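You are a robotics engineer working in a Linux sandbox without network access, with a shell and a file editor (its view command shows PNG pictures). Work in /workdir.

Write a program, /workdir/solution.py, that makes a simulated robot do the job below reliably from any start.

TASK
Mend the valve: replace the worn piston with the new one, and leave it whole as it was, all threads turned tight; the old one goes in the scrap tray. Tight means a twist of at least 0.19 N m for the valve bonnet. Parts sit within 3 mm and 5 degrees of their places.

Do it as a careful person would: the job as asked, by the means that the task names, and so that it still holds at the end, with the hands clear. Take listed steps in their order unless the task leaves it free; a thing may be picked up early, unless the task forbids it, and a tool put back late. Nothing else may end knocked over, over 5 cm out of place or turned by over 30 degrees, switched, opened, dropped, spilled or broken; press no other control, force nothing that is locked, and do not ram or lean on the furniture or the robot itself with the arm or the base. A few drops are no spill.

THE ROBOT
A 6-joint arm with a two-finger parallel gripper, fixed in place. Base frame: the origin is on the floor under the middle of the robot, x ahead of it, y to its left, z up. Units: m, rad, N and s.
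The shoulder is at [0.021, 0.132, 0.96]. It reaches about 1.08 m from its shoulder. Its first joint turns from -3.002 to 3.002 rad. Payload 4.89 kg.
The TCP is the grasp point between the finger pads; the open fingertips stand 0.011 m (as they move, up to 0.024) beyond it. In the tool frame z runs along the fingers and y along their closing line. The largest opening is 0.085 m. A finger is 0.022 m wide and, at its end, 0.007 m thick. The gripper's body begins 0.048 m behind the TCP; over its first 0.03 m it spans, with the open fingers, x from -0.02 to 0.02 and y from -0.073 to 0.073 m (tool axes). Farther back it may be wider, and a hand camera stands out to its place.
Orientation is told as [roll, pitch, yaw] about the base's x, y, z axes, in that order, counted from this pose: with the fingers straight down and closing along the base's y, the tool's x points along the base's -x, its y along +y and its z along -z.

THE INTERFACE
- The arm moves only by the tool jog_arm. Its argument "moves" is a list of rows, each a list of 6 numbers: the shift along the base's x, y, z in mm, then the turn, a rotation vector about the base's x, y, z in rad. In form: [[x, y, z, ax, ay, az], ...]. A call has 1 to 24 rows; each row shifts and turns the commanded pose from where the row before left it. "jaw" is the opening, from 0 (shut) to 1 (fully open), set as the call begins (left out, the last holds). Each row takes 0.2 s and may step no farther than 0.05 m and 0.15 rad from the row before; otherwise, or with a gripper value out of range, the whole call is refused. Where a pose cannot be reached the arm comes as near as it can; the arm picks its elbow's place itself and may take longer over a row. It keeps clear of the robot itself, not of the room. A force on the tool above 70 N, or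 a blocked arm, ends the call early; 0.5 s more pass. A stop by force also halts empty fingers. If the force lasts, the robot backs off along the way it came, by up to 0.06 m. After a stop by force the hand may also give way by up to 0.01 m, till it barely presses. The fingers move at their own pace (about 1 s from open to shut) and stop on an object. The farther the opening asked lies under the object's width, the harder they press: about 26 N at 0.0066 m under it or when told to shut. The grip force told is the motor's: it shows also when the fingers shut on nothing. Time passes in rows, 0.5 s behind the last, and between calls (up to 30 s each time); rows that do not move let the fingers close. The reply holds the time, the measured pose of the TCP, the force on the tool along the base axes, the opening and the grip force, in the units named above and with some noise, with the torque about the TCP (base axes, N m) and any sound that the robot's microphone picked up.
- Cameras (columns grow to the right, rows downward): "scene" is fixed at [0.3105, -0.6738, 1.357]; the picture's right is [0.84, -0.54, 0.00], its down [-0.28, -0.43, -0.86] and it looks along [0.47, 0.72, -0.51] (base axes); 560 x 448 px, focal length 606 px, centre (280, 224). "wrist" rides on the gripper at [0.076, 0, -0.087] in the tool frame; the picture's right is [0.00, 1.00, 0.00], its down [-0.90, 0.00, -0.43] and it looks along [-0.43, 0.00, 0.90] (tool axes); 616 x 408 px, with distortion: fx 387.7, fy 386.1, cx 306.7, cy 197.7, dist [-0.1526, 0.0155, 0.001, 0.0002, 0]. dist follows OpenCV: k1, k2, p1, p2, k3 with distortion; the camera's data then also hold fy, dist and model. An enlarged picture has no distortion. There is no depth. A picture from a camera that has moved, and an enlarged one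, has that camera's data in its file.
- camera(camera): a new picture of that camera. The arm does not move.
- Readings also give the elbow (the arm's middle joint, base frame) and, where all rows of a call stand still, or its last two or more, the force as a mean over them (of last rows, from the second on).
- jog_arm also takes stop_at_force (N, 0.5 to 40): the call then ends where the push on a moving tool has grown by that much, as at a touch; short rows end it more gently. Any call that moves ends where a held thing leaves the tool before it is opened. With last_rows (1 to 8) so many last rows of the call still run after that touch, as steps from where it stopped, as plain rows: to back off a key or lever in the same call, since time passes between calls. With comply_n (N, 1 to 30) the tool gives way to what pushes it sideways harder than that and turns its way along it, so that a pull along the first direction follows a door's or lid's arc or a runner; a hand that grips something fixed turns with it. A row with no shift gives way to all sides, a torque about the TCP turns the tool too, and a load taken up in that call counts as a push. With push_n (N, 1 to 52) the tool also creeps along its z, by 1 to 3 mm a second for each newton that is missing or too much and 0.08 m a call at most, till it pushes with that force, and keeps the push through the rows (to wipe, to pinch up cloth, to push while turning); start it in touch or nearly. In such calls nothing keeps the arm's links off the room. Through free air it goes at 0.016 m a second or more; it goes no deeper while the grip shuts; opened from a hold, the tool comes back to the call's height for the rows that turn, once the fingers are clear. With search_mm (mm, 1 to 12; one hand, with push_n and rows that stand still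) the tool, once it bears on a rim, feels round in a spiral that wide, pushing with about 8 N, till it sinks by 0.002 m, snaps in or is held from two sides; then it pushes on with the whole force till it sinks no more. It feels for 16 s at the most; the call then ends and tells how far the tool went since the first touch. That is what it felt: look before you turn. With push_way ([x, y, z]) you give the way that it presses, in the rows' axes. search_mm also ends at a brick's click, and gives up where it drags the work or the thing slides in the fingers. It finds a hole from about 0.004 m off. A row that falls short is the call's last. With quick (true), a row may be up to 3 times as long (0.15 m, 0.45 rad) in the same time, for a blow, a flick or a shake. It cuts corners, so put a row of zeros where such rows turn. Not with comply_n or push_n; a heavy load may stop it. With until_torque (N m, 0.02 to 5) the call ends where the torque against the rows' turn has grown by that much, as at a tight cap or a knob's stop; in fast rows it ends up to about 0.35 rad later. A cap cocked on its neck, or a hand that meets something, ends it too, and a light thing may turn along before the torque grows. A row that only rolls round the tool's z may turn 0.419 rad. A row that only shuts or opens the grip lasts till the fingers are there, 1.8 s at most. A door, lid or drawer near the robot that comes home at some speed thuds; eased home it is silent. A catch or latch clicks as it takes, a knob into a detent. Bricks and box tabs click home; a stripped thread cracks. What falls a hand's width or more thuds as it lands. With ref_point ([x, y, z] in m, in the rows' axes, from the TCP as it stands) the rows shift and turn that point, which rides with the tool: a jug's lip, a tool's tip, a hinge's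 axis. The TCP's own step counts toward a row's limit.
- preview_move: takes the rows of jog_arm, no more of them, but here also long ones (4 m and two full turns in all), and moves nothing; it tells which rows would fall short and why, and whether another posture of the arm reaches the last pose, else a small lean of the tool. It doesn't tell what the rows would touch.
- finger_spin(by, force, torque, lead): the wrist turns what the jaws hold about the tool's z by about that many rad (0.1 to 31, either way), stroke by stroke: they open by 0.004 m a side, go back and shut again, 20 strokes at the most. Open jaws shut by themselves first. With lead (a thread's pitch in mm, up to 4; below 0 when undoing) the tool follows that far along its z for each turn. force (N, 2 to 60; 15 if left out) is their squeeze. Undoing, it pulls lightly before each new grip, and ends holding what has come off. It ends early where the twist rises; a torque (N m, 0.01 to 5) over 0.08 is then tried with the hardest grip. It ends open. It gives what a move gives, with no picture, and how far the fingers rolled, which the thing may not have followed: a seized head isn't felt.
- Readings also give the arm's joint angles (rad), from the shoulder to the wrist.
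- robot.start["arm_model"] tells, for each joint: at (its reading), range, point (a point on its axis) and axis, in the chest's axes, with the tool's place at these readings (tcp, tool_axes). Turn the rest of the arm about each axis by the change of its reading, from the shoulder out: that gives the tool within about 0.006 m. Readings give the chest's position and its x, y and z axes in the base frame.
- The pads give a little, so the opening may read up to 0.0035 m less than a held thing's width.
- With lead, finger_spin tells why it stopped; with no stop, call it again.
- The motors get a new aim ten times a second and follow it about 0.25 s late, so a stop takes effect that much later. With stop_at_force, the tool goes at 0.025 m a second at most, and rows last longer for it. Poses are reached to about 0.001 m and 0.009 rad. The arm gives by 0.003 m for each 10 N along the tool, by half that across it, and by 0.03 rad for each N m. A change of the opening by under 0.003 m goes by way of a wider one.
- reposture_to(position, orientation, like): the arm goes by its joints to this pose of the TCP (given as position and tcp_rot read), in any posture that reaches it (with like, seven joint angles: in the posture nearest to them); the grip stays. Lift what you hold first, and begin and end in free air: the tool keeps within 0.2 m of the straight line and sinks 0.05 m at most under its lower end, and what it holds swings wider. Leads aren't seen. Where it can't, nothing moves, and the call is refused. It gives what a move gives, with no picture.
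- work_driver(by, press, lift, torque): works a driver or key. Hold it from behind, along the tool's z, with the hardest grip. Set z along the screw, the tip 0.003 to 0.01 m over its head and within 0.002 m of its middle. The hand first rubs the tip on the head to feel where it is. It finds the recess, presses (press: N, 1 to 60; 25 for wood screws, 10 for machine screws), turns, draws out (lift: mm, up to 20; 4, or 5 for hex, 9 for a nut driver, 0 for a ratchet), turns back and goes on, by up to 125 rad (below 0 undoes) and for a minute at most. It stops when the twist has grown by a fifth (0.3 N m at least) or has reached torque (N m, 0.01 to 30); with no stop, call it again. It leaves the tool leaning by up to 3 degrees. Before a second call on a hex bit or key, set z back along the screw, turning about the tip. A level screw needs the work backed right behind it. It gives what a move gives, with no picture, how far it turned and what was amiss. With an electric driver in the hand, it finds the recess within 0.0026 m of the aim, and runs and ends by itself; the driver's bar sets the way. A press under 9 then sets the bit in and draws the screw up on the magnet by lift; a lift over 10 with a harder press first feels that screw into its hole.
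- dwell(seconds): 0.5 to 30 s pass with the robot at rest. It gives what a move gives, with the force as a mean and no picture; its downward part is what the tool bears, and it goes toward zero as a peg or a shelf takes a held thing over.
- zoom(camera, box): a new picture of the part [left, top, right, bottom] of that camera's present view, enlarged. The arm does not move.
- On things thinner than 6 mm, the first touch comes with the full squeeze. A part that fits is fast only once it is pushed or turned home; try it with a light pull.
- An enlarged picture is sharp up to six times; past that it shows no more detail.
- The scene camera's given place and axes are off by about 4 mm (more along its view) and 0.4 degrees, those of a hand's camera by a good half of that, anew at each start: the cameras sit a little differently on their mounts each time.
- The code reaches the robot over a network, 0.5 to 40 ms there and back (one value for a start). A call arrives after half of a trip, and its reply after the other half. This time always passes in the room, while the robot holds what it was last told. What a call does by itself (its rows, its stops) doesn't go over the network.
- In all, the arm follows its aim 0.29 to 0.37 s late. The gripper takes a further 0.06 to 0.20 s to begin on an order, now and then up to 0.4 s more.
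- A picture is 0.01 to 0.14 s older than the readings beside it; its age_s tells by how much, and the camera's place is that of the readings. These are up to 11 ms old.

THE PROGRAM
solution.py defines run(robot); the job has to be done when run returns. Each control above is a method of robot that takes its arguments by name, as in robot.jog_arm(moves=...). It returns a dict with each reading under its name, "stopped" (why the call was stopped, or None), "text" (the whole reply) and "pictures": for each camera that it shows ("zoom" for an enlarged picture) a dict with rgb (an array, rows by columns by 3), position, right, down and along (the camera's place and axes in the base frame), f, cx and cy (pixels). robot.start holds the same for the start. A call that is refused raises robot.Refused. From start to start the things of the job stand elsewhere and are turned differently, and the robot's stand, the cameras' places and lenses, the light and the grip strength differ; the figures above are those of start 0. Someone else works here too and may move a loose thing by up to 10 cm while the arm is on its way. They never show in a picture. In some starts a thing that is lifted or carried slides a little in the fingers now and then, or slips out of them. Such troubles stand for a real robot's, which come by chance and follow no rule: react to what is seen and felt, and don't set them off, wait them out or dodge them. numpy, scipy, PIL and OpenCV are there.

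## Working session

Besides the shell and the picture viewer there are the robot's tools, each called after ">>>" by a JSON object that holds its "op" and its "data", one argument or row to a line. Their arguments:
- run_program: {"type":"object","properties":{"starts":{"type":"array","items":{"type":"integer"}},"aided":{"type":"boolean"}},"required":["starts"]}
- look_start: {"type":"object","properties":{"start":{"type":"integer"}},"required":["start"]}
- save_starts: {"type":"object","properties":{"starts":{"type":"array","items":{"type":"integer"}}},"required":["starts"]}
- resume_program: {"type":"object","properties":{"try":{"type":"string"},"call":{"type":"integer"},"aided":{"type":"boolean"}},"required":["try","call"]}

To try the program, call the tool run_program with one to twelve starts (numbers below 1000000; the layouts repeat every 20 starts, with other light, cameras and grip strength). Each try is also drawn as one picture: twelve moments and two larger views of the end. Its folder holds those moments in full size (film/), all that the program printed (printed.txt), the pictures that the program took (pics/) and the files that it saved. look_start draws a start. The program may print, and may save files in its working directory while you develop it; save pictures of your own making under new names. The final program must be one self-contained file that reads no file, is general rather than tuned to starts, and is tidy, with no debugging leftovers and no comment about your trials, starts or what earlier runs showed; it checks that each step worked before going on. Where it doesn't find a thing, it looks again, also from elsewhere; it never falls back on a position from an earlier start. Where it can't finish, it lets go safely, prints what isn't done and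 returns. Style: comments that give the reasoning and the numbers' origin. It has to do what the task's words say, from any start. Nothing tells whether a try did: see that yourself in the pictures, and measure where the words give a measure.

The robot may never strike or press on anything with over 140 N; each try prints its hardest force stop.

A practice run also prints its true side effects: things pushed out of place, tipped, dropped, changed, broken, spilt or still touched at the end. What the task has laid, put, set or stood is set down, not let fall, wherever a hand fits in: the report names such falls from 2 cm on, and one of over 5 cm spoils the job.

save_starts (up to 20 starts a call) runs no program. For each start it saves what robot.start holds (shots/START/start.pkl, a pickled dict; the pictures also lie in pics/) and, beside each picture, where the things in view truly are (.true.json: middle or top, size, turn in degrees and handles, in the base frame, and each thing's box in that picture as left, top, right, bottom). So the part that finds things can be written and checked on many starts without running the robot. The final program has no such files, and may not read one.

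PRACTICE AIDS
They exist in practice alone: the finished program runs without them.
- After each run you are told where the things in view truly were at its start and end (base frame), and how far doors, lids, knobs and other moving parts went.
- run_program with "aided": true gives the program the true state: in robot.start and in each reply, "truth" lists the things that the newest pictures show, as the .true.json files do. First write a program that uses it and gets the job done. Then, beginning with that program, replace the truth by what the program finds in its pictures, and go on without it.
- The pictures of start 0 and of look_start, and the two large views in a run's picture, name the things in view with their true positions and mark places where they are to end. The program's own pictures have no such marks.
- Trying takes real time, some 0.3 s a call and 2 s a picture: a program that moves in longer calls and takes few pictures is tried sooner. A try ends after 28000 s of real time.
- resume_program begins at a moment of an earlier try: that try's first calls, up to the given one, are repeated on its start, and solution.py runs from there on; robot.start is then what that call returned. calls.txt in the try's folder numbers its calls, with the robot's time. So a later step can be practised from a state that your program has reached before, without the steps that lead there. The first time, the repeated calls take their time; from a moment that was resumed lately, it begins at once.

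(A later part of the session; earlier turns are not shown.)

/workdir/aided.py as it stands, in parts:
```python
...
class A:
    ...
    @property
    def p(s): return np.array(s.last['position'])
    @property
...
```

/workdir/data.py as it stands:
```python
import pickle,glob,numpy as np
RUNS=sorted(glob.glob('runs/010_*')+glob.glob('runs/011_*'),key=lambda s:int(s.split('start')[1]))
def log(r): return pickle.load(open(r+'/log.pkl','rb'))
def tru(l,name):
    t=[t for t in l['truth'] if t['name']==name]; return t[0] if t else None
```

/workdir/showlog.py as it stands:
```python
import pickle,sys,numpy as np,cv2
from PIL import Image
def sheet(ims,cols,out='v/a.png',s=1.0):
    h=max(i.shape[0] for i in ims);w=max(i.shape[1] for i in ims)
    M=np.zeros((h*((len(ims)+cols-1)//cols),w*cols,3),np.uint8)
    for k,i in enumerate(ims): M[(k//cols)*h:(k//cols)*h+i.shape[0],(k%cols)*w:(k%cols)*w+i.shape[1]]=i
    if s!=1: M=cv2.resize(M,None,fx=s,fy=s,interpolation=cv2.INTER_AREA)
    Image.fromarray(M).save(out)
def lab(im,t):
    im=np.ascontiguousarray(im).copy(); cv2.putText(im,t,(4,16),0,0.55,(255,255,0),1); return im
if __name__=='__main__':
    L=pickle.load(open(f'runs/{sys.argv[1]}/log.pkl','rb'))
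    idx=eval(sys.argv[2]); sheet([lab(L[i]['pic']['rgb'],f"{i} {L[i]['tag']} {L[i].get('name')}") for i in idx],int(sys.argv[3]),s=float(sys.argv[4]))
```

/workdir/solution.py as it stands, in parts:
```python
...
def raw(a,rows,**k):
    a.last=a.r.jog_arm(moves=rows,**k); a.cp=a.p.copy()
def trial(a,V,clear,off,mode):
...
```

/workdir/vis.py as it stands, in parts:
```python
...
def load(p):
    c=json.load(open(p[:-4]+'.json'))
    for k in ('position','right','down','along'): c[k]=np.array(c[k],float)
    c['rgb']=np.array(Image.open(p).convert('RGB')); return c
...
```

```bash
mkdir -p /workdir/src && cd /workdir && cat > src/a_head.py <<'E'
"""Mend the flush valve: take it apart, swap the worn piston for the new one, rebuild it.

The order is the one on the leaflet beside the valve: piston, spring, bonnet, rose, knob, and the
reverse for taking apart.  The wrist camera is first calibrated on the valve's base plate.  Every
loose part is looked at before it is gripped, and every fitted part is felt for its height.

Units are m, rad, N and s, in the base frame, unless a name or comment says mm.  A hand pose is
(x, y, z, roll, pitch, yaw), as the robot reports it.
"""
import itertools
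import math
from dataclasses import dataclass

import cv2
import numpy as np
from scipy import ndimage, optimize, sparse
from scipy.sparse import csgraph
from scipy.spatial.transform import Rotation

UP = np.array([0.0, 0.0, 1.0])


class Trouble(Exception):
    """The job cannot go on; the text says why."""


class Slipped(Exception):
    """The part that the fingers held is gone."""
E
cat > src/c_pic.py <<'E'


# ------------------------------------------------------------------------------------- pictures

# Tints as (log R/G, log B/G) minus those of the table top, read off the materials.  Taking the
# table's own tint away removes the colour cast of light and camera; the ratios remove shadows.
TINTS = {
    "table": (0.0, 0.0), "steel": (-0.05, 0.14), "plate": (-0.12, 0.22), "brass": (0.16, -0.55),
    "brown": (0.125, -0.245), "copper": (0.47, -0.37), "red": (0.95, 0.0), "blue": (-0.62, 0.58),
}
DARK = 0.25     # below this share of the table's brightness the tint is mostly grain


class Picture:
    """A camera picture that knows its geometry and the material seen at each pixel."""

    def __init__(self, raw, mount=np.zeros(6), tint=None, hand=None):
        """`mount` corrects the camera's place; `hand` holds points of the hand that hide things."""
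        self.raw, self.mount = raw, mount
        self.told_origin = np.asarray(raw["position"], float)
        self.told_axes = np.array([raw["right"], raw["down"], raw["along"]], float)
        rgb = np.asarray(raw["rgb"], np.float32)
        self.grey = rgb.mean(axis=2)
        self.seen = np.ones(self.grey.shape, np.float32)
        if hand is not None:
            self.seen -= self.cover(hand, 0.005)

        smooth = cv2.GaussianBlur(rgb, (0, 0), 1.0) + 4.0      # the 4 keeps black finite
        tints = np.log(smooth[..., [0, 2]] / smooth[..., [1]])
        if tint is None:
            # Most of what lies at table height within easy reach is the bare table top.
            x, y = np.mgrid[0.6:0.9:0.005, -0.3:0.3:0.005]
            patch = np.dstack([x, y, np.full_like(x, NOMINAL_TABLE)])
            tint = np.median(self.sample(tints, patch)[self.sample(self.seen, patch) > 0.99], 0)
        # The tint drifts by a few hundredths over the room, so it is taken anew in each picture.
        table = (np.linalg.norm(tints - tint, axis=2) < 0.05) & (self.seen > 0)
        if table.sum() < 500:
            table = self.seen > 0
        else:
            tint = np.median(tints[table], axis=0)
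        self.tint = tint
        self.brightness = smooth.max(axis=2) / np.median(smooth.max(axis=2)[table])
        away = (tints - tint)[:, :, None, :] - np.array(list(TINTS.values()), np.float32)
        self.labels = np.argmin((away ** 2).sum(axis=3), axis=2)
        self.labels[(self.brightness < DARK) | (self.seen == 0)] = -1

    def frame(self, mount=None):
        """The camera's true origin and its axes (as rows)."""
        mount = self.mount if mount is None else mount
        axes = Rotation.from_rotvec(mount[3:]).as_matrix() @ self.told_axes
        return self.told_origin + mount[:3] @ self.told_axes, axes

    def project(self, points, mount=None):
        """Pixel positions of points, with OpenCV's model of the lens."""
        origin, axes = self.frame(mount)
        local = (points - origin) @ axes.T
        depth = np.maximum(local[..., 2], 1e-3)
        x, y = local[..., 0] / depth, local[..., 1] / depth
        if self.raw.get("dist") is not None:
            k1, k2, p1, p2, k3 = self.raw["dist"]
            r2 = x * x + y * y
            gain = 1 + r2 * (k1 + r2 * (k2 + r2 * k3))
            x, y = (x * gain + 2 * p1 * x * y + p2 * (r2 + 2 * x * x),
                    y * gain + 2 * p2 * x * y + p1 * (r2 + 2 * y * y))
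        focal = [self.raw["f"], self.raw.get("fy", self.raw["f"])]
        pixels = np.stack([x, y], axis=-1) * focal + [self.raw["cx"], self.raw["cy"]]
        return np.clip(pixels, -5000, 5000).astype(np.float64)

    def sample(self, image, points, outside=0.0):
        """Values of a per-pixel image at a 2-D array of points."""
        return read(image, self.project(points), outside)

    def cover(self, points, radius):
        """The pixels covered by balls of that radius round the points."""
        origin, axes = self.frame()
        depth = (points - origin) @ axes[2]
        points, depth = points[depth > 0.02], depth[depth > 0.02]
        mask = np.zeros(self.grey.shape, np.uint8)
        for (u, v), size in zip(self.project(points), self.raw["f"] * radius / depth):
            cv2.circle(mask, (round(u), round(v)), math.ceil(size), 1, -1)
        return mask

    def shows(self, material):
        """1 where the pixel shows that material, else 0."""
        return (self.labels == list(TINTS).index(material)).astype(np.float32)


def read(image, pixels, outside=0.0):
    """Interpolates an image at a 2-D array of pixel positions."""
    return cv2.remap(image, pixels.astype(np.float32), None, cv2.INTER_LINEAR,
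                     borderMode=cv2.BORDER_CONSTANT, borderValue=outside)


def plate_outline(valve, eye):
    """Points on the plate's outline as seen from `eye`, and the outward direction at each.

    `valve` is (x, y, table height, yaw).  A side that faces the eye shows its lower edge.
    """
    turn = Rotation.from_rotvec(valve[3] * UP).as_matrix()
    points, outward = [], []
    for axis, sign in itertools.product((0, 1), (1, -1)):
        normal, along = sign * turn[:, axis], turn[:, 1 - axis]
        middle = valve[:3] + normal * PLATE[axis] / 2
        if (eye - middle) @ normal < 0:
            middle = middle + PLATE[2] * UP
        count = round(PLATE[1 - axis] / 0.004)
        offsets = np.linspace(-0.47, 0.47, count) * PLATE[1 - axis]
        points.append(middle + np.outer(offsets, along))
        outward.append(np.tile(normal, (count, 1)))
    return np.vstack(points), np.vstack(outward)


def plate_edges(picture, valve, mount, reach):
    """Looks for the step from dark plate to bare table within `reach` pixels of the outline.

    Returns which outline points have one, the step's pixel, and the direction across it.
    """
    points, outward = plate_outline(valve, picture.told_origin)
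    start = picture.project(points, mount)
    along = picture.project(points + 0.001 * np.cross(UP, outward), mount) - start
    across = along[:, ::-1] * [1, -1] / np.maximum(np.linalg.norm(along, axis=1), 1e-9)[:, None]
    across *= np.sign(((picture.project(points + 0.001 * outward, mount) - start) * across)
                      .sum(axis=1, keepdims=True))
    steps = np.arange(-reach, reach + 0.1, 0.25)

    def profile(image, shift):
        return read(image, start[:, None] + (steps + shift)[:, None] * across[:, None])

    rise = profile(picture.grey, 0.75) - profile(picture.grey, -0.75)
    fits = profile(picture.shows("plate"), -4) * profile(picture.shows("table"), 3) > 0.5
    peak = np.argmax(rise * fits, axis=1)[:, None]
    height = np.take_along_axis(rise * fits, peak, axis=1)
    weight = np.maximum(rise - height / 2, 0) * (np.abs(steps - steps[peak]) <= 2)
    offset = (weight * steps).sum(axis=1) / np.maximum(weight.sum(axis=1), 1e-9)
    good = height[:, 0] > 3         # grey levels; the grain is about 1
    return good, (start + offset[:, None] * across)[good], across[good]


def calibrate(pictures, valve, mount):
    """Fits the valve's place and the camera's mount so that the plate's edges match in all views.

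    Returns both, and how many edge points lie within a pixel of the fit.
    """
    # The mount is known to about 3 mm and 0.3 degrees; the valve's place is left almost free.
    spread = np.array([0.1, 0.1, 0.02, 1.0] + [0.003] * 3 + [0.005] * 3)
    prior = np.r_[valve, np.zeros(6)]
    state = np.r_[valve, mount]
    for reach in (20, 8, 4, 3):
        edges = [plate_edges(picture, state[:4], state[4:], reach) for picture in pictures]

        def misses(trial):
            rows = []
            for picture, (good, pixels, across) in zip(pictures, edges):
                points = plate_outline(trial[:4], picture.told_origin)[0][good]
                rows.append(((picture.project(points, trial[4:]) - pixels) * across).sum(axis=1))
            return np.concatenate(rows + [(trial - prior) / spread])

        fit = optimize.least_squares(misses, state, x_scale=spread, loss="soft_l1", f_scale=0.5)
        state = fit.x
    return state[:4], state[4:], int((np.abs(fit.fun[:-10]) < 1).sum())
E
cat > t1.py <<'E'
exec(open('src/a_head.py').read()); NOMINAL_TABLE=0.74; PLATE=np.array([0.1,0.2,0.006]); exec(open('src/c_pic.py').read())
from data import *
import time
np.set_printoptions(precision=2,suppress=True,linewidth=200)
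D=[]
for r in RUNS:
    L=log(r); V=np.array(tru(L[0],'push knob')['centre'][:2])
    p0=Picture(L[0]['pic']); P=[p0]+[Picture(l['pic'],tint=p0.tint) for l in L[1:6]]
    D.append((r,V,P))
def test(show=True,sub=range(6)):
    E=[]
    for r,V,P in D:
        v,m,n=calibrate([P[i] for i in sub],np.r_[V+[0.003,-0.003],0.74,0.02],np.zeros(6))
        e=np.r_[(v[:3]-[*V,0.74])*1000,v[3]*57.3]; E.append(np.r_[e,m*1000,n])
        if show: print(r,e,m*1000,n)
    E=np.array(E); print(PLATE,'mean',E.mean(0),'sd',E.std(0))
test()
for pl in ([0.104,0.2,0.006],[0.1,0.21,0.006],[0.1,0.2,0.004],[0.1,0.19,0.006]):
    PLATE=np.array(pl); test(False)
E
time python t1.py
```

```text
runs/010_start1 [ 1.18 -0.55  3.41 -0.06] [-3.2  -5.42 22.28  2.33 -1.31 -3.26] 393
runs/010_start2 [1.12 0.17 3.16 0.35] [-3.15 -4.91 24.2   4.11 -6.23  2.87] 397
runs/010_start3 [ 1.23  0.39  3.45 -0.02] [-0.3  -4.86 22.02  3.41 -0.56  0.34] 384
runs/011_start4 [0.81 0.94 3.66 0.05] [-0.95 -3.13 19.85  8.   -2.54  0.13] 388
runs/011_start5 [-0.25  0.25  3.68 -0.22] [ 1.02 -2.16 22.03  5.08 -3.87  1.94] 373
runs/010_start6 [ 0.54 -1.02  3.58 -0.39] [-0.42 -4.65 22.75  4.99  2.1  -6.64] 395
runs/011_start7 [ 0.97 -0.28  3.45 -0.3 ] [ 0.2  -3.16 23.43  9.23  1.27 -4.1 ] 388
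runs/011_start8 [-0.   -0.56  3.53 -0.08] [-1.22 -4.2  24.35 10.19  1.1   1.44] 376
runs/011_start9 [ 0.03 -0.47  3.65 -0.22] [ -0.78  -6.62  20.35   7.16  -1.24 -10.18] 389
runs/011_start10 [ 0.36 -0.61  3.61  0.02] [-0.55 -4.41 18.93 14.36  2.1  -2.41] 402
runs/011_start11 [0.44 0.45 3.63 0.27] [-1.23 -2.35 22.94  3.15 -6.09  1.15] 392
runs/011_start12 [ 0.36 -0.89  3.71 -0.08] [-0.51 -5.62 21.27 11.51  1.1  -1.48] 377
runs/011_start13 [ 0.31 -0.98  3.62 -0.02] [-0.98 -3.71 21.69  6.79 -2.33 -1.62] 384
runs/011_start14 [0.49 0.34 3.49 0.63] [-0.5  -4.42 21.96 10.79 -4.29  8.46] 407
runs/011_start15 [ 0.75 -0.76  3.32  0.71] [-1.43 -4.25 27.02  4.8  -8.25 11.65] 393
runs/011_start16 [-0.39 -0.85  3.74  0.18] [-0.1  -3.37 18.86  7.43 -2.67  3.75] 353
[0.1  0.2  0.01] mean [  0.5   -0.28   3.54   0.05  -0.88  -4.2   22.12   7.08  -1.98   0.13 386.94] sd [ 0.48  0.59  0.15  0.3   1.04  1.15  2.03  3.31  3.06  5.14 12.46]
[0.1  0.2  0.01] mean [  1.41  -0.     1.04  -0.14   4.53  -5.89  21.62   9.38  16.81   2.28 378.31] sd [ 0.57  0.62  0.4   0.36  2.09  1.17  2.06  3.41  8.47  4.63 10.5 ]
[0.1  0.21 0.01] mean [  0.05  -0.68  12.47   0.2   -0.87   0.22  11.18   7.56  -0.8    3.19 364.5 ] sd [ 1.06  0.65  5.01  0.33  1.24  1.63  2.04  3.46  4.1   5.58 16.72]
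[0.1 0.2 0. ] mean [  0.45  -0.27   5.76   0.05  -0.81  -4.08  22.08   7.21  -1.76   0.08 384.25] sd [ 0.48  0.6   0.15  0.31  1.04  1.16  2.01  3.34  3.12  5.25 18.58]
[0.1  0.19 0.01] mean [  1.76  -0.71   2.2    0.19   5.44  -7.71  31.43  12.23  19.53   9.99 347.  ] sd [ 0.66  1.7   0.66  0.55  8.1   1.37  3.99  4.27 27.1  12.62 11.82]
real	2m35.150s
user	2m32.141s
sys	0m2.569s
```

```bash
cd /workdir && cat > t1.py <<'E'
exec(open('src/a_head.py').read()); NOMINAL_TABLE=0.74; PLATE=np.array([0.106,0.216,0.006]); exec(open('src/c_pic.py').read())
from data import *
np.set_printoptions(precision=2,suppress=True,linewidth=200)
D=[]
for r in RUNS[:8]:
    L=log(r); V=np.array(tru(L[0],'push knob')['centre'][:2])
    p0=Picture(L[0]['pic']); P=[p0]+[Picture(l['pic'],tint=p0.tint) for l in L[1:] if l['tag'][:4] in('surv','valv')]
    st=np.r_[0.108,0.216,0.006,np.zeros(6),0,0,0]; sp=np.array([.1,.1,.1]+[.003]*3+[.005]*3+[.01]*3)
    pr=st.copy()
    for reach in (20,8,4,3):
        PLATE=st[:3]; val=lambda s:np.r_[V+s[9:11],0.74,s[11]]
        ed=[plate_edges(p,val(st),st[3:9],reach) for p in P]; counts=[round(x/0.004) for x in PLATE]
        def mis(t):
            global PLATE
            rows=[]; PLATE=st[:3]
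            for p,(g,px,ac) in zip(P,ed):
                pts,out=plate_outline(val(t),p.told_origin); top=pts[:,2]>0.741
                pts=pts+out*(np.abs(out)@(t[:3]-st[:3])/2)[:,None]+np.outer(top,UP)*(t[2]-st[2])
                rows.append(((p.project(pts[g],t[3:9])-px)*ac).sum(1))
            return np.concatenate(rows+[(t-pr)/sp])
        f=optimize.least_squares(mis,st,x_scale=sp,loss='soft_l1',f_scale=0.5); st=f.x
    print(r,st*1000,len(f.fun),np.median(np.abs(f.fun)))
E
time python t1.py
```

```text
runs/010_start1 [110.13 219.86   6.42  -4.05  -1.09  -0.13  -3.68  -3.67   0.08   1.11  -0.54   2.43] 813 0.19901712686286205
runs/010_start2 [110.53 220.73   6.09  -3.78  -0.6    1.02  -1.41  -7.8    5.6    1.06   0.17   9.69] 1202 0.16650566380525264
runs/010_start3 [110.02 219.75   6.56   0.9   -1.05  -0.47  -1.03   3.56   0.68   1.08   0.34  -1.04] 1231 0.16381413128650305
runs/011_start4 [110.34 220.3    6.6   -0.9    0.96  -3.41   3.47  -2.94   1.77   0.59   0.83   2.43] 1260 0.18166051883830964
runs/011_start5 [110.63 221.02   6.35   1.9    2.2   -1.73   0.4   -1.17  -0.29  -0.29   0.29  -7.  ] 1256 0.18852028290511463
runs/010_start6 [110.65 221.05   6.46  -0.74  -0.48  -1.03   0.18  -0.15  -3.25   0.52  -0.98  -3.89] 1236 0.2179733443969666
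runs/011_start7 [110.21 220.11   6.56  -0.74   1.38   0.92   3.16  -2.59  -2.24   0.8   -0.22  -2.4 ] 1197 0.16989777639133785
runs/011_start8 [110.64 221.     6.23  -0.97   0.46   1.06   3.49   2.8    1.4   -0.22  -0.56  -1.65] 1227 0.17827950994270358
real	0m24.569s
user	0m37.010s
sys	0m1.004s
```

```bash
cd /workdir && cat > t1.py <<'E'
exec(open('src/a_head.py').read()); NOMINAL_TABLE=0.74; PLATE=np.array([0.1103,0.2205,0.0064]); exec(open('src/c_pic.py').read())
from data import *
np.set_printoptions(precision=2,suppress=True,linewidth=200)
for r in [RUNS[i] for i in (0,1,4,5)]:
    L=log(r); V=np.array(tru(L[0],'push knob')['centre'][:2])
    LL=[l for l in L if l['tag'][:4] in('surv','valv')]
    p0=Picture(L[0]['pic']); P=[Picture(l['pic'],tint=p0.tint) for l in LL]
    for sub in ([0,1,2,3,4,5],[0,1,2,3],[0,1,4,5],[0,1,2,3,4],[0,1,2,3,5]):
        v,m,n=calibrate([P[i] for i in sub],np.r_[V+[0.003,-0.003],0.74,0.02],np.zeros(6))
        print(r,sub,np.r_[(v[:3]-[*V,0.74])*1000,v[3]*1000],m*1000,n)
    v,m,n=calibrate(P[:6],np.r_[V,0.74,0],np.zeros(6))
    for p,l in zip(P,LL):
        g,px,ac=plate_edges(p,v,m,4)
        def mis(t):
            w=v+[t[0],t[1],0,t[2]]
            return ((p.project(plate_outline(w,p.told_origin)[0][g],m)-px)*ac).sum(1)
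        f=optimize.least_squares(mis,np.zeros(3),loss='soft_l1',f_scale=0.3,x_scale=1e-3)
        R=Rotation.from_euler('xyz',l['last']['tcp_rot']); 
        print('    ',l['tag'],f.x*1000,g.sum(),round(np.median(np.abs(f.fun)),2),l['last']['tcp_rot'],'cam-tcp',R.inv().apply(p.told_origin-l['last']['position'])*1000,R.inv().apply(p.told_axes[0])*1000,l['pic']['age_s'])
E
time python t1.py
```

```text
runs/010_start1 [0, 1, 2, 3, 4, 5] [ 1.14 -0.56  0.24  1.93] [-4.06 -1.09 -0.86 -3.22 -3.59 -0.35] 531
runs/010_start1 [0, 1, 2, 3] [ 2.53 -0.53  0.02  2.21] [-3.85  0.14 -0.34 -3.18 -3.03 -0.17] 441
runs/010_start1 [0, 1, 4, 5] [ 1.17 -0.46 -0.12  2.26] [-4.65 -1.17 -0.36 -3.42 -5.23 -0.42] 305
runs/010_start1 [0, 1, 2, 3, 4] [ 1.09 -0.47  0.13  1.6 ] [-3.76 -1.14 -0.92 -3.19 -2.91 -0.37] 492
runs/010_start1 [0, 1, 2, 3, 5] [ 1.23 -0.71  0.17  2.63] [-4.27 -1.03 -0.85 -3.13 -3.82 -0.03] 468
     survey0 [ 0.03 -0.05  0.49] 109 0.17 [0.0, 0.0, 0.0] cam-tcp [-75.1  -0.2  86.7] [   0.7 1000.    -0.1] 0.027
     survey1 [-0.07  0.27  0.49] 110 0.11 [0.0, 0.0, 0.0] cam-tcp [-75.2  -0.2  87. ] [   0.6 1000.     0.3] 0.038
     survey2 [ 0.01 -0.07  0.31] 110 0.11 [0.448, -0.002, 0.0] cam-tcp [-75.04  -0.26  86.95] [ -0.33 999.96   0.17] 0.025
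     survey3 [ 0.03 -0.09  0.02] 112 0.09 [-0.45, 0.0, -0.002] cam-tcp [-74.98  -0.24  87.06] [  0.2  999.97  -0.27] 0.037
     survey4 [ 0.1   0.11 -4.02] 68 0.27 [0.002, 0.0, 2.201] cam-tcp [-76.28  -0.38  86.9 ] [  0.36 999.97  -0.7 ] 0.033
     survey5 [0.26 0.01 6.5 ] 62 0.58 [-0.002, -0.001, -2.199] cam-tcp [-75.87   0.77  86.88] [   0.86 1000.03    0.2 ] 0.021
     valve [-0.14  0.01 -0.1 ] 104 0.09 [0.002, -0.002, -0.002] cam-tcp [-75.33  -0.28  86.65] [  -0.7 1000.    -1. ] 0.041
     valve [-0.34  0.11  0.4 ] 128 0.16 [0.0, 0.002, 0.0] cam-tcp [-75.37  -0.1   86.95] [   0.6 1000.     0.5] 0.027
runs/010_start2 [0, 1, 2, 3, 4, 5] [1.07 0.16 0.03 9.76] [-4.02 -0.39  1.32 -1.98 -8.6   5.78] 525
runs/010_start2 [0, 1, 2, 3] [ 0.97  0.28 -0.19 10.18] [-3.76 -0.5   1.21 -1.96 -8.11  5.92] 437
runs/010_start2 [0, 1, 4, 5] [1.07 0.22 1.44 4.51] [-4.29  0.29  0.19 -2.23 -8.19  0.39] 304
runs/010_start2 [0, 1, 2, 3, 4] [ 1.09  0.19 -0.05  9.88] [-3.89 -0.37  1.3  -1.99 -8.29  6.03] 486
runs/010_start2 [0, 1, 2, 3, 5] [ 1.04  0.15 -0.07 10.26] [-4.06 -0.43  1.28 -1.93 -8.7   5.9 ] 477
     survey0 [ 0.01 -0.02  1.25] 108 0.11 [0.0, 0.0, 0.0] cam-tcp [-74.6  -0.1  87. ] [  -0.4 1000.    -0.2] 0.044
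     survey1 [-0.07  0.24  0.8 ] 109 0.11 [0.0, 0.0, 0.0] cam-tcp [-74.9   0.3  87. ] [  -0.8 1000.    -0.1] 0.037
     survey2 [ 0.01 -0.07  0.01] 109 0.1 [0.449, -0.002, 0.002] cam-tcp [-74.62   0.09  86.93] [  -0.33 1000.06   -1.32] 0.039
     survey3 [ 0.07 -0.07  0.32] 112 0.08 [-0.452, -0.002, -0.002] cam-tcp [-74.52   0.19  87.19] [  -1.37 1000.02   -1.14] 0.038
     survey4 [ 0.4  -0.11 -6.97] 65 0.39 [0.002, -0.004, 2.197] cam-tcp [-75.69  -0.86  87.01] [ -1.33 999.91  -0.39] 0.045
     survey5 [-0.13 -0.07  0.06] 55 0.32 [0.002, 0.0, -2.202] cam-tcp [-76.62   0.28  86.9 ] [  -0.14 1000.     -1.2 ] 0.042
     valve [0.01 0.03 0.75] 106 0.1 [0.0, 0.002, 0.002] cam-tcp [-74.97   0.35  86.85] [   0.3 1000.    -0.5] 0.019
     valve [ 0.01 -0.04  0.36] 129 0.18 [0.0, 0.002, 0.002] cam-tcp [-74.67   0.45  86.75] [   0.4 1000.    -0.2] 0.034
     valve [ 0.1  -0.05  0.5 ] 134 0.09 [0.003, 0.0, -0.105] cam-tcp [-74.71   0.23  87.1 ] [  -1.01 1000.01    0.1 ] 0.049
     valve [0.17 0.04 0.51] 134 0.15 [0.003, 0.002, -0.105] cam-tcp [-74.69   0.35  86.75] [ -1.22 999.99   0.3 ] 0.024
     valve [-0.21 -0.2   0.9 ] 134 0.15 [0.005, 0.002, -0.105] cam-tcp [-74.95   0.09  86.65] [ -1.42 999.97  -1.  ] 0.02
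runs/011_start5 [0, 1, 2, 3, 4, 5] [-0.2   0.32  0.39 -6.84] [ 1.5   1.88 -1.19  1.38 -2.21 -0.57] 540
runs/011_start5 [0, 1, 2, 3] [-1.43  0.1   0.06 -6.15] [ 1.51  0.73 -1.81  1.46 -1.68  0.2 ] 453
runs/011_start5 [0, 1, 4, 5] [-0.12  0.29 -1.44 -8.17] [ 1.35  0.76  0.74  2.34 -2.61 -1.43] 314
runs/011_start5 [0, 1, 2, 3, 4] [-0.42  0.41  0.22 -7.19] [ 1.91  1.66 -1.33  1.47 -1.31 -0.4 ] 501
runs/011_start5 [0, 1, 2, 3, 5] [ 0.29 -0.03  0.24 -5.66] [ 1.28  2.3  -1.01  1.46 -2.01  0.29] 502
     survey0 [-0.06 -0.03 -0.44] 117 0.12 [0.0, 0.002, 0.0] cam-tcp [-76.27   0.4   86.85] [   0.7 1000.    -0.3] 0.028
     survey1 [ 0.03 -0.21 -0.38] 113 0.11 [0.0, 0.0, 0.0] cam-tcp [-76.2   0.2  87.1] [   0.9 1000.     0.2] 0.035
     survey2 [ 0.02  0.04 -0.39] 112 0.1 [0.45, 0.0, 0.0] cam-tcp [-76.1    0.38  86.77] [   0.9  1000.07   -0.22] 0.033
     survey3 [-0.04  0.02  1.44] 112 0.12 [-0.447, 0.0, -0.004] cam-tcp [-76.35   0.37  86.67] [ -0.91 999.97  -0.28] 0.021
     survey4 [ 0.27  0.16 -9.18] 68 0.49 [0.005, -0.002, 2.199] cam-tcp [-75.15   0.02  87.15] [ -0.05 999.95   0.1 ] 0.022
     survey5 [0.76 0.01 7.43] 78 0.89 [-0.003, 0.0, -2.205] cam-tcp [-75.79  -0.52  86.8 ] [  0.72 999.99  -1.7 ] 0.035
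     valve [-0.15 -0.17 -0.22] 113 0.11 [0.0, -0.002, 0.001] cam-tcp [-76.13   0.38  87.25] [  -0.2 1000.     0.3] 0.028
     valve [-0.11 -0.05 -0.28] 130 0.17 [0.0, 0.0, 0.001] cam-tcp [-76.3    0.38  86.8 ] [   0.1 1000.     0.2] 0.019
     valve [-0.27 -0.04 -0.35] 135 0.24 [0.0, 0.003, -0.001] cam-tcp [-76.36   0.42  86.87] [   2.4  1000.      0.21] 0.016
     valve [-0.33 -0.21 -0.54] 135 0.14 [0.0, 0.003, -0.003] cam-tcp [-76.26   0.27  86.87] [   0.5  1000.01    0.5 ] 0.025
     valve [-0.29 -0.2  -0.18] 135 0.16 [0.0, -0.005, -0.002] cam-tcp [-76.27   0.25  87.18] [   1.29 1000.     -1.01] 0.04
runs/010_start6 [0, 1, 2, 3, 4, 5] [ 0.49 -0.99  0.48 -4.58] [-1.12 -0.3  -0.38 -0.4  -1.14 -4.34] 535
runs/010_start6 [0, 1, 2, 3] [ 0.91 -1.06  0.22 -3.79] [-1.01  0.03 -0.28 -0.27 -0.68 -3.47] 442
runs/010_start6 [0, 1, 4, 5] [ 0.55 -1.03  0.59 -0.8 ] [-1.13 -0.29 -0.12 -0.38 -2.06 -0.48] 313
runs/010_start6 [0, 1, 2, 3, 4] [ 0.4  -0.85  0.35 -4.84] [-0.67 -0.41 -0.46 -0.3  -0.19 -4.09] 492
runs/010_start6 [0, 1, 2, 3, 5] [ 0.77 -1.23  0.38 -3.37] [-1.36 -0.1  -0.29 -0.25 -1.29 -3.44] 478
     survey0 [-0.   -0.13 -1.07] 113 0.12 [0.0, 0.0, 0.0] cam-tcp [-75.6  -0.9  86.9] [   2.2 1000.     0.3] 0.026
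     survey1 [-0.06 -0.1   0.53] 112 0.15 [0.0, 0.0, 0.0] cam-tcp [-75.7  -0.7  87. ] [   2.  1000.     0.2] 0.049
     survey2 [0.07 0.04 0.17] 110 0.13 [0.452, -0.002, 0.002] cam-tcp [-75.62  -0.41  87.19] [  2.27 999.96  -0.83] 0.037
     survey3 [-0.04  0.01 -0.15] 112 0.12 [-0.449, 0.002, 0.0] cam-tcp [-75.56  -0.46  86.42] [  1.87 999.99   0.29] 0.022
     survey4 [ 0.42  0.14 -9.92] 67 0.52 [0.002, -0.003, 2.205] cam-tcp [-76.41   0.58  86.73] [  1.37 999.94  -0.  ] 0.025
     survey5 [0.49 0.04 7.75] 70 0.58 [-0.002, -0.002, -2.197] cam-tcp [-75.1    0.67  86.75] [   2.99 1000.     -0.31] 0.017
     valve [ 0.29 -0.25 -0.32] 112 0.14 [0.0, -0.002, 0.003] cam-tcp [-75.33  -0.77  86.65] [   1.7 1000.    -0.6] 0.025
     valve [ 0.17  0.12 -1.28] 130 0.13 [0.0, 0.002, 0.002] cam-tcp [-75.68  -0.75  86.95] [   1.2 1000.     0.8] 0.027
     valve [-0.09 -0.2   0.48] 133 0.17 [-0.004, 0.0, 0.003] cam-tcp [-75.6   -0.92  86.9 ] [   1.1 1000.     1.1] 0.038
     valve [ 0.04 -0.18 -0.31] 133 0.2 [-0.004, 0.0, 0.003] cam-tcp [-75.3   -1.12  86.6 ] [   1.2 1000.     1.5] 0.042
     valve [-0.05  0.01  0.13] 133 0.15 [-0.004, -0.002, 0.003] cam-tcp [-75.33  -0.72  86.95] [   1.19 1000.      1.  ] 0.044
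real	0m27.911s
user	0m27.335s
sys	0m0.780s
```

```bash
cd /workdir && cat > t1.py <<'E'
exec(open('src/a_head.py').read()); NOMINAL_TABLE=0.74; PLATE=np.array([0.1103,0.2205,0.0064]); exec(open('src/c_pic.py').read())
from data import *
np.set_printoptions(precision=2,suppress=True,linewidth=200)
E=[]
for r in RUNS:
    L=log(r); V=np.array(tru(L[0],'push knob')['centre'][:2])
    LL=L[:6]
    c=L[0]['pic']; ax=lambda c:np.array([c['right'],c['down'],c['along']]); lever=ax(c)@(c['position']-L[0]['last']['position'])
    for l in LL: l['pic']['position']=l['last']['position']+lever@ax(l['pic'])
    p0=Picture(L[0]['pic']); P=[Picture(l['pic'],tint=p0.tint) for l in LL]
    v,m,n=calibrate(P,np.r_[V+[0.008,-0.008],0.74,0.05],np.zeros(6))
    e=np.r_[(v[:3]-[*V,0.74])*1000,v[3]*1000,m*1000,n]; print(r,e); E.append(e)
print(np.mean(E,0),np.std(E,0))
E
time python t1.py; python - <<'E'
import pickle
s=pickle.load(open('/workdir/shots/0/start.pkl','rb')); print(s.keys()); print(s['arm_model'])
E
```

```text
runs/010_start1 [  0.44  -0.32   0.19  -0.5   -3.65  -1.66  -1.33  -3.28  -2.7   -2.7  532.  ]
runs/010_start2 [  0.25  -0.14   0.21   4.76  -3.37  -1.45   0.69  -1.02  -5.46   1.24 524.  ]
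runs/010_start3 [  0.36   0.32   0.52  -0.51   0.54  -1.58  -1.9   -0.76   2.49   1.06 540.  ]
runs/011_start4 [  0.32  -0.15   0.62   7.53  -2.1    1.26  -3.8    2.42  -4.83   6.8  550.  ]
runs/011_start5 [  0.36  -0.05   0.36  -1.5    0.9    2.43  -0.97   1.28  -3.91   4.78 531.  ]
runs/010_start6 [  0.46  -0.19   0.52  -3.02   0.32  -0.37  -0.42  -0.24  -0.25  -2.33 535.  ]
runs/011_start7 [  0.17  -0.06   0.5   -5.03  -0.09   1.71   0.23   1.49  -1.17  -4.37 534.  ]
runs/011_start8 [  0.47  -0.09   0.6    3.4   -0.87   0.91   1.54   4.23   0.52   6.2  539.  ]
runs/011_start9 [  0.59  -0.34   0.63  -0.74  -1.95  -2.04  -2.56   1.98  -6.26  -8.1  532.  ]
runs/011_start10 [  0.49   0.07   0.49   9.67  -1.1    0.54  -4.17   7.78  -3.89   5.94 525.  ]
runs/011_start11 [  0.55  -0.41   0.79   1.04  -1.64   2.86  -0.34  -3.21  -4.37  -1.87 534.  ]
runs/011_start12 [  0.36   0.07   0.67   3.1    0.6   -1.54  -2.19   7.03   0.86   3.47 551.  ]
runs/011_start13 [  0.47  -0.17   0.8    2.99  -0.01   0.42  -1.66   3.01  -2.78   2.01 546.  ]
runs/011_start14 [  0.38  -0.32   0.46   4.44  -0.08  -0.23  -1.04   5.61   0.66   2.66 544.  ]
runs/011_start15 [  0.4   -0.28   0.8   -3.68   0.31   0.91   4.05  -2.9   -0.33  -3.43 533.  ]
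runs/011_start16 [  0.43  -0.64   0.5    2.41  -0.25   2.14  -4.33   2.07  -3.97   2.55 529.  ]
[  0.41  -0.17   0.54   1.52  -0.78   0.27  -1.14   1.59  -2.21   0.87 536.19] [0.1  0.22 0.18 3.9  1.36 1.54 2.11 3.32 2.54 4.15 7.9 ]
dict_keys(['stopped', 'text', 't', 'position', 'tcp_rot', 'ft_force', 'wrist_torque', 'opening', 'grasp_force', 'joint angles', 'elbow', 'chest position', 'chest axes', 'pictures', 'arm_model'])
{'at': [0.28728, -0.13631, 0.0, 1.95041, 1.8141, 1.5708, 0.28728], 'range': [[-2.96706, 2.96706], [-1.65806, 1.95477], [0.0, 0.0], [0.03491, 2.86234], [-1.15192, 4.76475], [-2.96706, 2.96706], [-3.05433, 3.05433]], 'point': [[0.06, 0.0, 0.0], [0.0209, 0.1323, 0.0], [0.0209, 0.1323, 0.0], [0.0026, -0.0096, 0.4211], [0.3675, 0.0981, 0.3266], [0.3315, 0.2199, 0.3266], [0.4274, 0.2483, 0.2267]], 'axis': [[0.0, 0.0, 1.0], [-0.2833, 0.959, 0.0], [0.0, 0.0, 0.0], [-0.2833, 0.959, 0.0], [0.2833, -0.959, 0.0], [-0.959, -0.2833, 0.0], [0.0, 0.0, -1.0]], 'slides': [False, False, False, False, False, False, False], 'tcp': [0.4274, 0.2483, 0.0846], 'tool_axes': [[-1.0, 0.0, 0.0], [0.0, 1.0, 0.0], [0.0, 0.0, -1.0]]}
real	0m35.890s
user	0m34.642s
sys	0m1.236s
```

```bash
cd /workdir && cat > src/b_geom.py <<'E'


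# --------------------------------------------------------------------------------------- shapes

NOMINAL_TABLE = 0.74                            # first guess; the plate fit measures the height
PLATE = np.array([0.1103, 0.2205, 0.0064])      # the valve's base plate, across and along the pipe
PIPE = np.array([0.044, 0.21, 0.058])           # box round the pipe, its nuts and its brackets
BODY = ((0, 0), (30, 0), (30, 60), (26, 60), (26, 71), (0, 71))     # valve body, as Part.profile
TRAY = np.array([0.15, 0.11, 0.035])
TRAY_FLOOR = 0.004


@dataclass(frozen=True, eq=False)
class Part:
    """A round part of the valve.  The sizes are measured on the parts themselves."""

    name: str
    material: str
    profile: tuple          # (radius, height) in mm, from the foot outward, up, and inward
    seat: float             # height of its foot over the table when it is home
    grip: float             # TCP over the foot: the pads then clear the next wider step
    width: float            # diameter between the pads
    band: tuple             # (height, diameter) of the widest band, for gripping it lying down
    feeler: float = 0.0     # opening at which the fingertips land on its top
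    spot: tuple = (0.13, 0.1)   # where to lay it out: this far in front of and beside the valve
    mirror: bool = False    # polished: it shows the table wherever it reflects downward
    socket: float = 0.0     # radius of the dark hole in its foot

    @property
    def height(self):
        return max(z for _, z in self.profile) / 1000

    @property
    def radius(self):
        return max(r for r, _ in self.profile) / 1000


PISTON = ((0, 0), (21, 0), (21, 34), (8, 34), (8, 62), (0, 62))
WORN = Part("worn piston", "brown", PISTON, 0.026, 0.071, 0.016, (0.021, 0.042))
NEW = Part("new piston", "blue", PISTON, 0.026, 0.071, 0.016, (0.021, 0.042))
SPRING = Part("spring", "steel", ((10, 0), (13, 0), (13, 26), (10, 26), (10, 0)),
              0.060, 0.037, 0.026, (0.014, 0.026), feeler=0.019, spot=(0.125, 0.07))
BONNET = Part("bonnet", "brass",
              ((0, 0), (29.5, 0), (29.5, 16), (19, 16), (19, 34), (6, 34), (6, 50), (0, 50)),
              0.060, 0.040, 0.038, (0.013, 0.059), spot=(0.135, 0.16))
ROSE = Part("rose", "steel",
            ((20, 12), (50, 0), (52, 0), (52, 4), (44, 11), (25, 15), (25, 29), (20, 29), (20, 12)),
            0.066, 0.040, 0.050, (0.022, 0.050), feeler=0.040, spot=(0.135, 0.28), mirror=True)
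KNOB = Part("knob", "steel", ((0, 0), (23, 0), (23, 20), (22, 22.7), (19.5, 24), (0, 24)),
            0.096, 0.0255, 0.046, (0.012, 0.046), spot=(0.02, 0.22), mirror=True, socket=0.006)

THREAD_PITCH = 0.002
THREAD_LENGTH = 0.006       # the bonnet takes three turns from first touch to its seat
LENS = np.array([-0.076, 0.0, 0.087])       # wrist camera from the TCP, with the fingers down


@dataclass
class Place:
    """Where a part is: the middle of its bounding cylinder, and the way from foot to top."""

    centre: np.ndarray
    axis: np.ndarray

    @property
    def upright(self):
        return self.axis[2] > math.cos(0.3)


def standing(part, foot):
    return Place(np.asarray(foot) + part.height / 2 * UP, UP)


def axis_from(tilt, heading):
    return Rotation.from_euler("yz", [tilt, heading]).apply(UP)


def turn_to(axis):
    """A rotation matrix that takes the vertical to `axis`."""
    tilt, heading = math.acos(np.clip(axis[2], -1, 1)), math.atan2(axis[1], axis[0])
    return Rotation.from_euler("zyz", [-heading, tilt, heading]).as_matrix()


def attitude(pose):
    return Rotation.from_euler("xyz", pose[3:])


@functools.cache
def surface(profile, step):
    """Points about `step` apart on a turned profile, with their normals and areas."""
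    points, normals, areas = [], [], []
    for start, end in itertools.pairwise(np.array(profile) / 1000):
        length = np.linalg.norm(end - start)
        run, rise = (end - start) / length
        rings = math.ceil(length / step)
        for ring in range(rings):
            r, z = start + (end - start) * (ring + 0.5) / rings
            count = max(6, math.ceil(2 * math.pi * r / step))
            angles = (np.arange(count) + ring / 2) * 2 * math.pi / count
            outward = np.c_[np.cos(angles), np.sin(angles), np.zeros(count)]
            points.append(r * outward + z * UP)
            normals.append(rise * outward - run * UP)
            areas.append(np.full(count, 2 * math.pi * r * length / rings / count))
    return np.vstack(points), np.vstack(normals), np.concatenate(areas)


def part_points(part, place, step=0.003):
    points = surface(part.profile, step)[0] - part.height / 2 * UP
    return place.centre + points @ turn_to(place.axis).T


def box_points(size, foot, yaw=0.0, step=0.004):
    """Points on the faces of a box that stands on `foot`."""
    spans = [np.linspace(-0.5, 0.5, math.ceil(side / step) + 1) for side in size]
    points = np.stack(np.meshgrid(*spans), axis=-1).reshape(-1, 3)
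    points = (points[np.abs(points).max(axis=1) == 0.5] + UP / 2) * size
    return foot + Rotation.from_rotvec(yaw * UP).apply(points)


def fingertip(opening):
    """How far the fingertips stand beyond the TCP: they swing on links 57 mm long."""
    return math.sqrt(0.0571 ** 2 - (opening / 2 - 0.005) ** 2) - 0.033


@functools.cache
def hand_points(opening):
    """Points on fingers, linkage, camera and wrist, from the TCP with the fingers down."""
    half, tip = opening / 2, -fingertip(opening)
    # Cuts through one side of the gripper: height, inner face, outer face, half width.
    cuts = np.array([
        (tip, half, half + 0.007, 0.011), (tip + 0.013, half, half + 0.008, 0.011),
        (tip + 0.025, half, half + 0.015, 0.011), (tip + 0.038, half, half + 0.016, 0.013),
        (tip + 0.046, half, half + 0.031, 0.02), (0.048, 0, half / 3 + 0.058, 0.02),
        (0.078, 0, 0.073, 0.02)])
    points = []
    for z in np.arange(tip, 0.078, 0.004):
        inner, outer, wide = (np.interp(z, cuts[:, 0], cuts[:, k]) for k in (1, 2, 3))
        for side in (1, -1):
            points.append(box_points(np.array([2 * wide, outer - inner, 0.0]),
                                     [0, side * (inner + outer) / 2, z], step=0.006))
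    wrist = ((0, 70), (42, 70), (42, 190), (60, 190), (60, 300), (0, 300))
    points.append(surface(wrist, 0.008)[0])
    points.append(box_points(np.array([0.07, 0.05, 0.04]), LENS + [0.005, 0, -0.011], step=0.007))
    return np.vstack(points)
E
sed -i 's/^import itertools/import functools\nimport itertools/' src/a_head.py
cat > t1.py <<'E'
for f in ('a_head','b_geom','c_pic'): exec(open(f'src/{f}.py').read())
from data import *
from showlog import sheet
ims=[]
L=log('runs/010_start2'); V=np.array([0.79,-0.1,0.74])
p0=Picture(L[0]['pic']); v,m,n=calibrate([Picture(l['pic'],tint=p0.tint) for l in L[:6]],np.r_[V,0],np.zeros(6)); V=v[:3]
def ov(p,masks):
    im=np.clip(p.raw['rgb']*1.7,0,255).astype(np.uint8)
    for mk in masks: cv2.drawContours(im,cv2.findContours(mk,cv2.RETR_LIST,cv2.CHAIN_APPROX_NONE)[0],-1,(0,255,0),1)
    return im
for i in (13,8,16,24):
    l=L[i]; p=Picture(l['pic'],m,p0.tint); pose=np.r_[l['last']['position'],l['last']['tcp_rot']]
    H=hand_points(round(l['last']['opening'],3)); print(len(H)); H=H[H[:,2]<0.07]
    ims.append(ov(p,[p.cover(pose[:3]+attitude(pose).apply(H),0.003),p.cover(np.vstack([box_points(PIPE,V),surface(BODY,0.003)[0]+V]),0.002)]))
L=log('runs/010_start1')
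for l in (L[-1],log('runs/011_start15')[-1]):
    p=Picture(l['pic']); pose=np.r_[l['last']['position'],l['last']['tcp_rot']]
    ims.append(ov(p,[p.cover(pose[:3]+attitude(pose).apply(hand_points(0.085)),0.004)]))
sheet(ims,3)
E
python t1.py
```

```text
4761
4777
4953
4969
```

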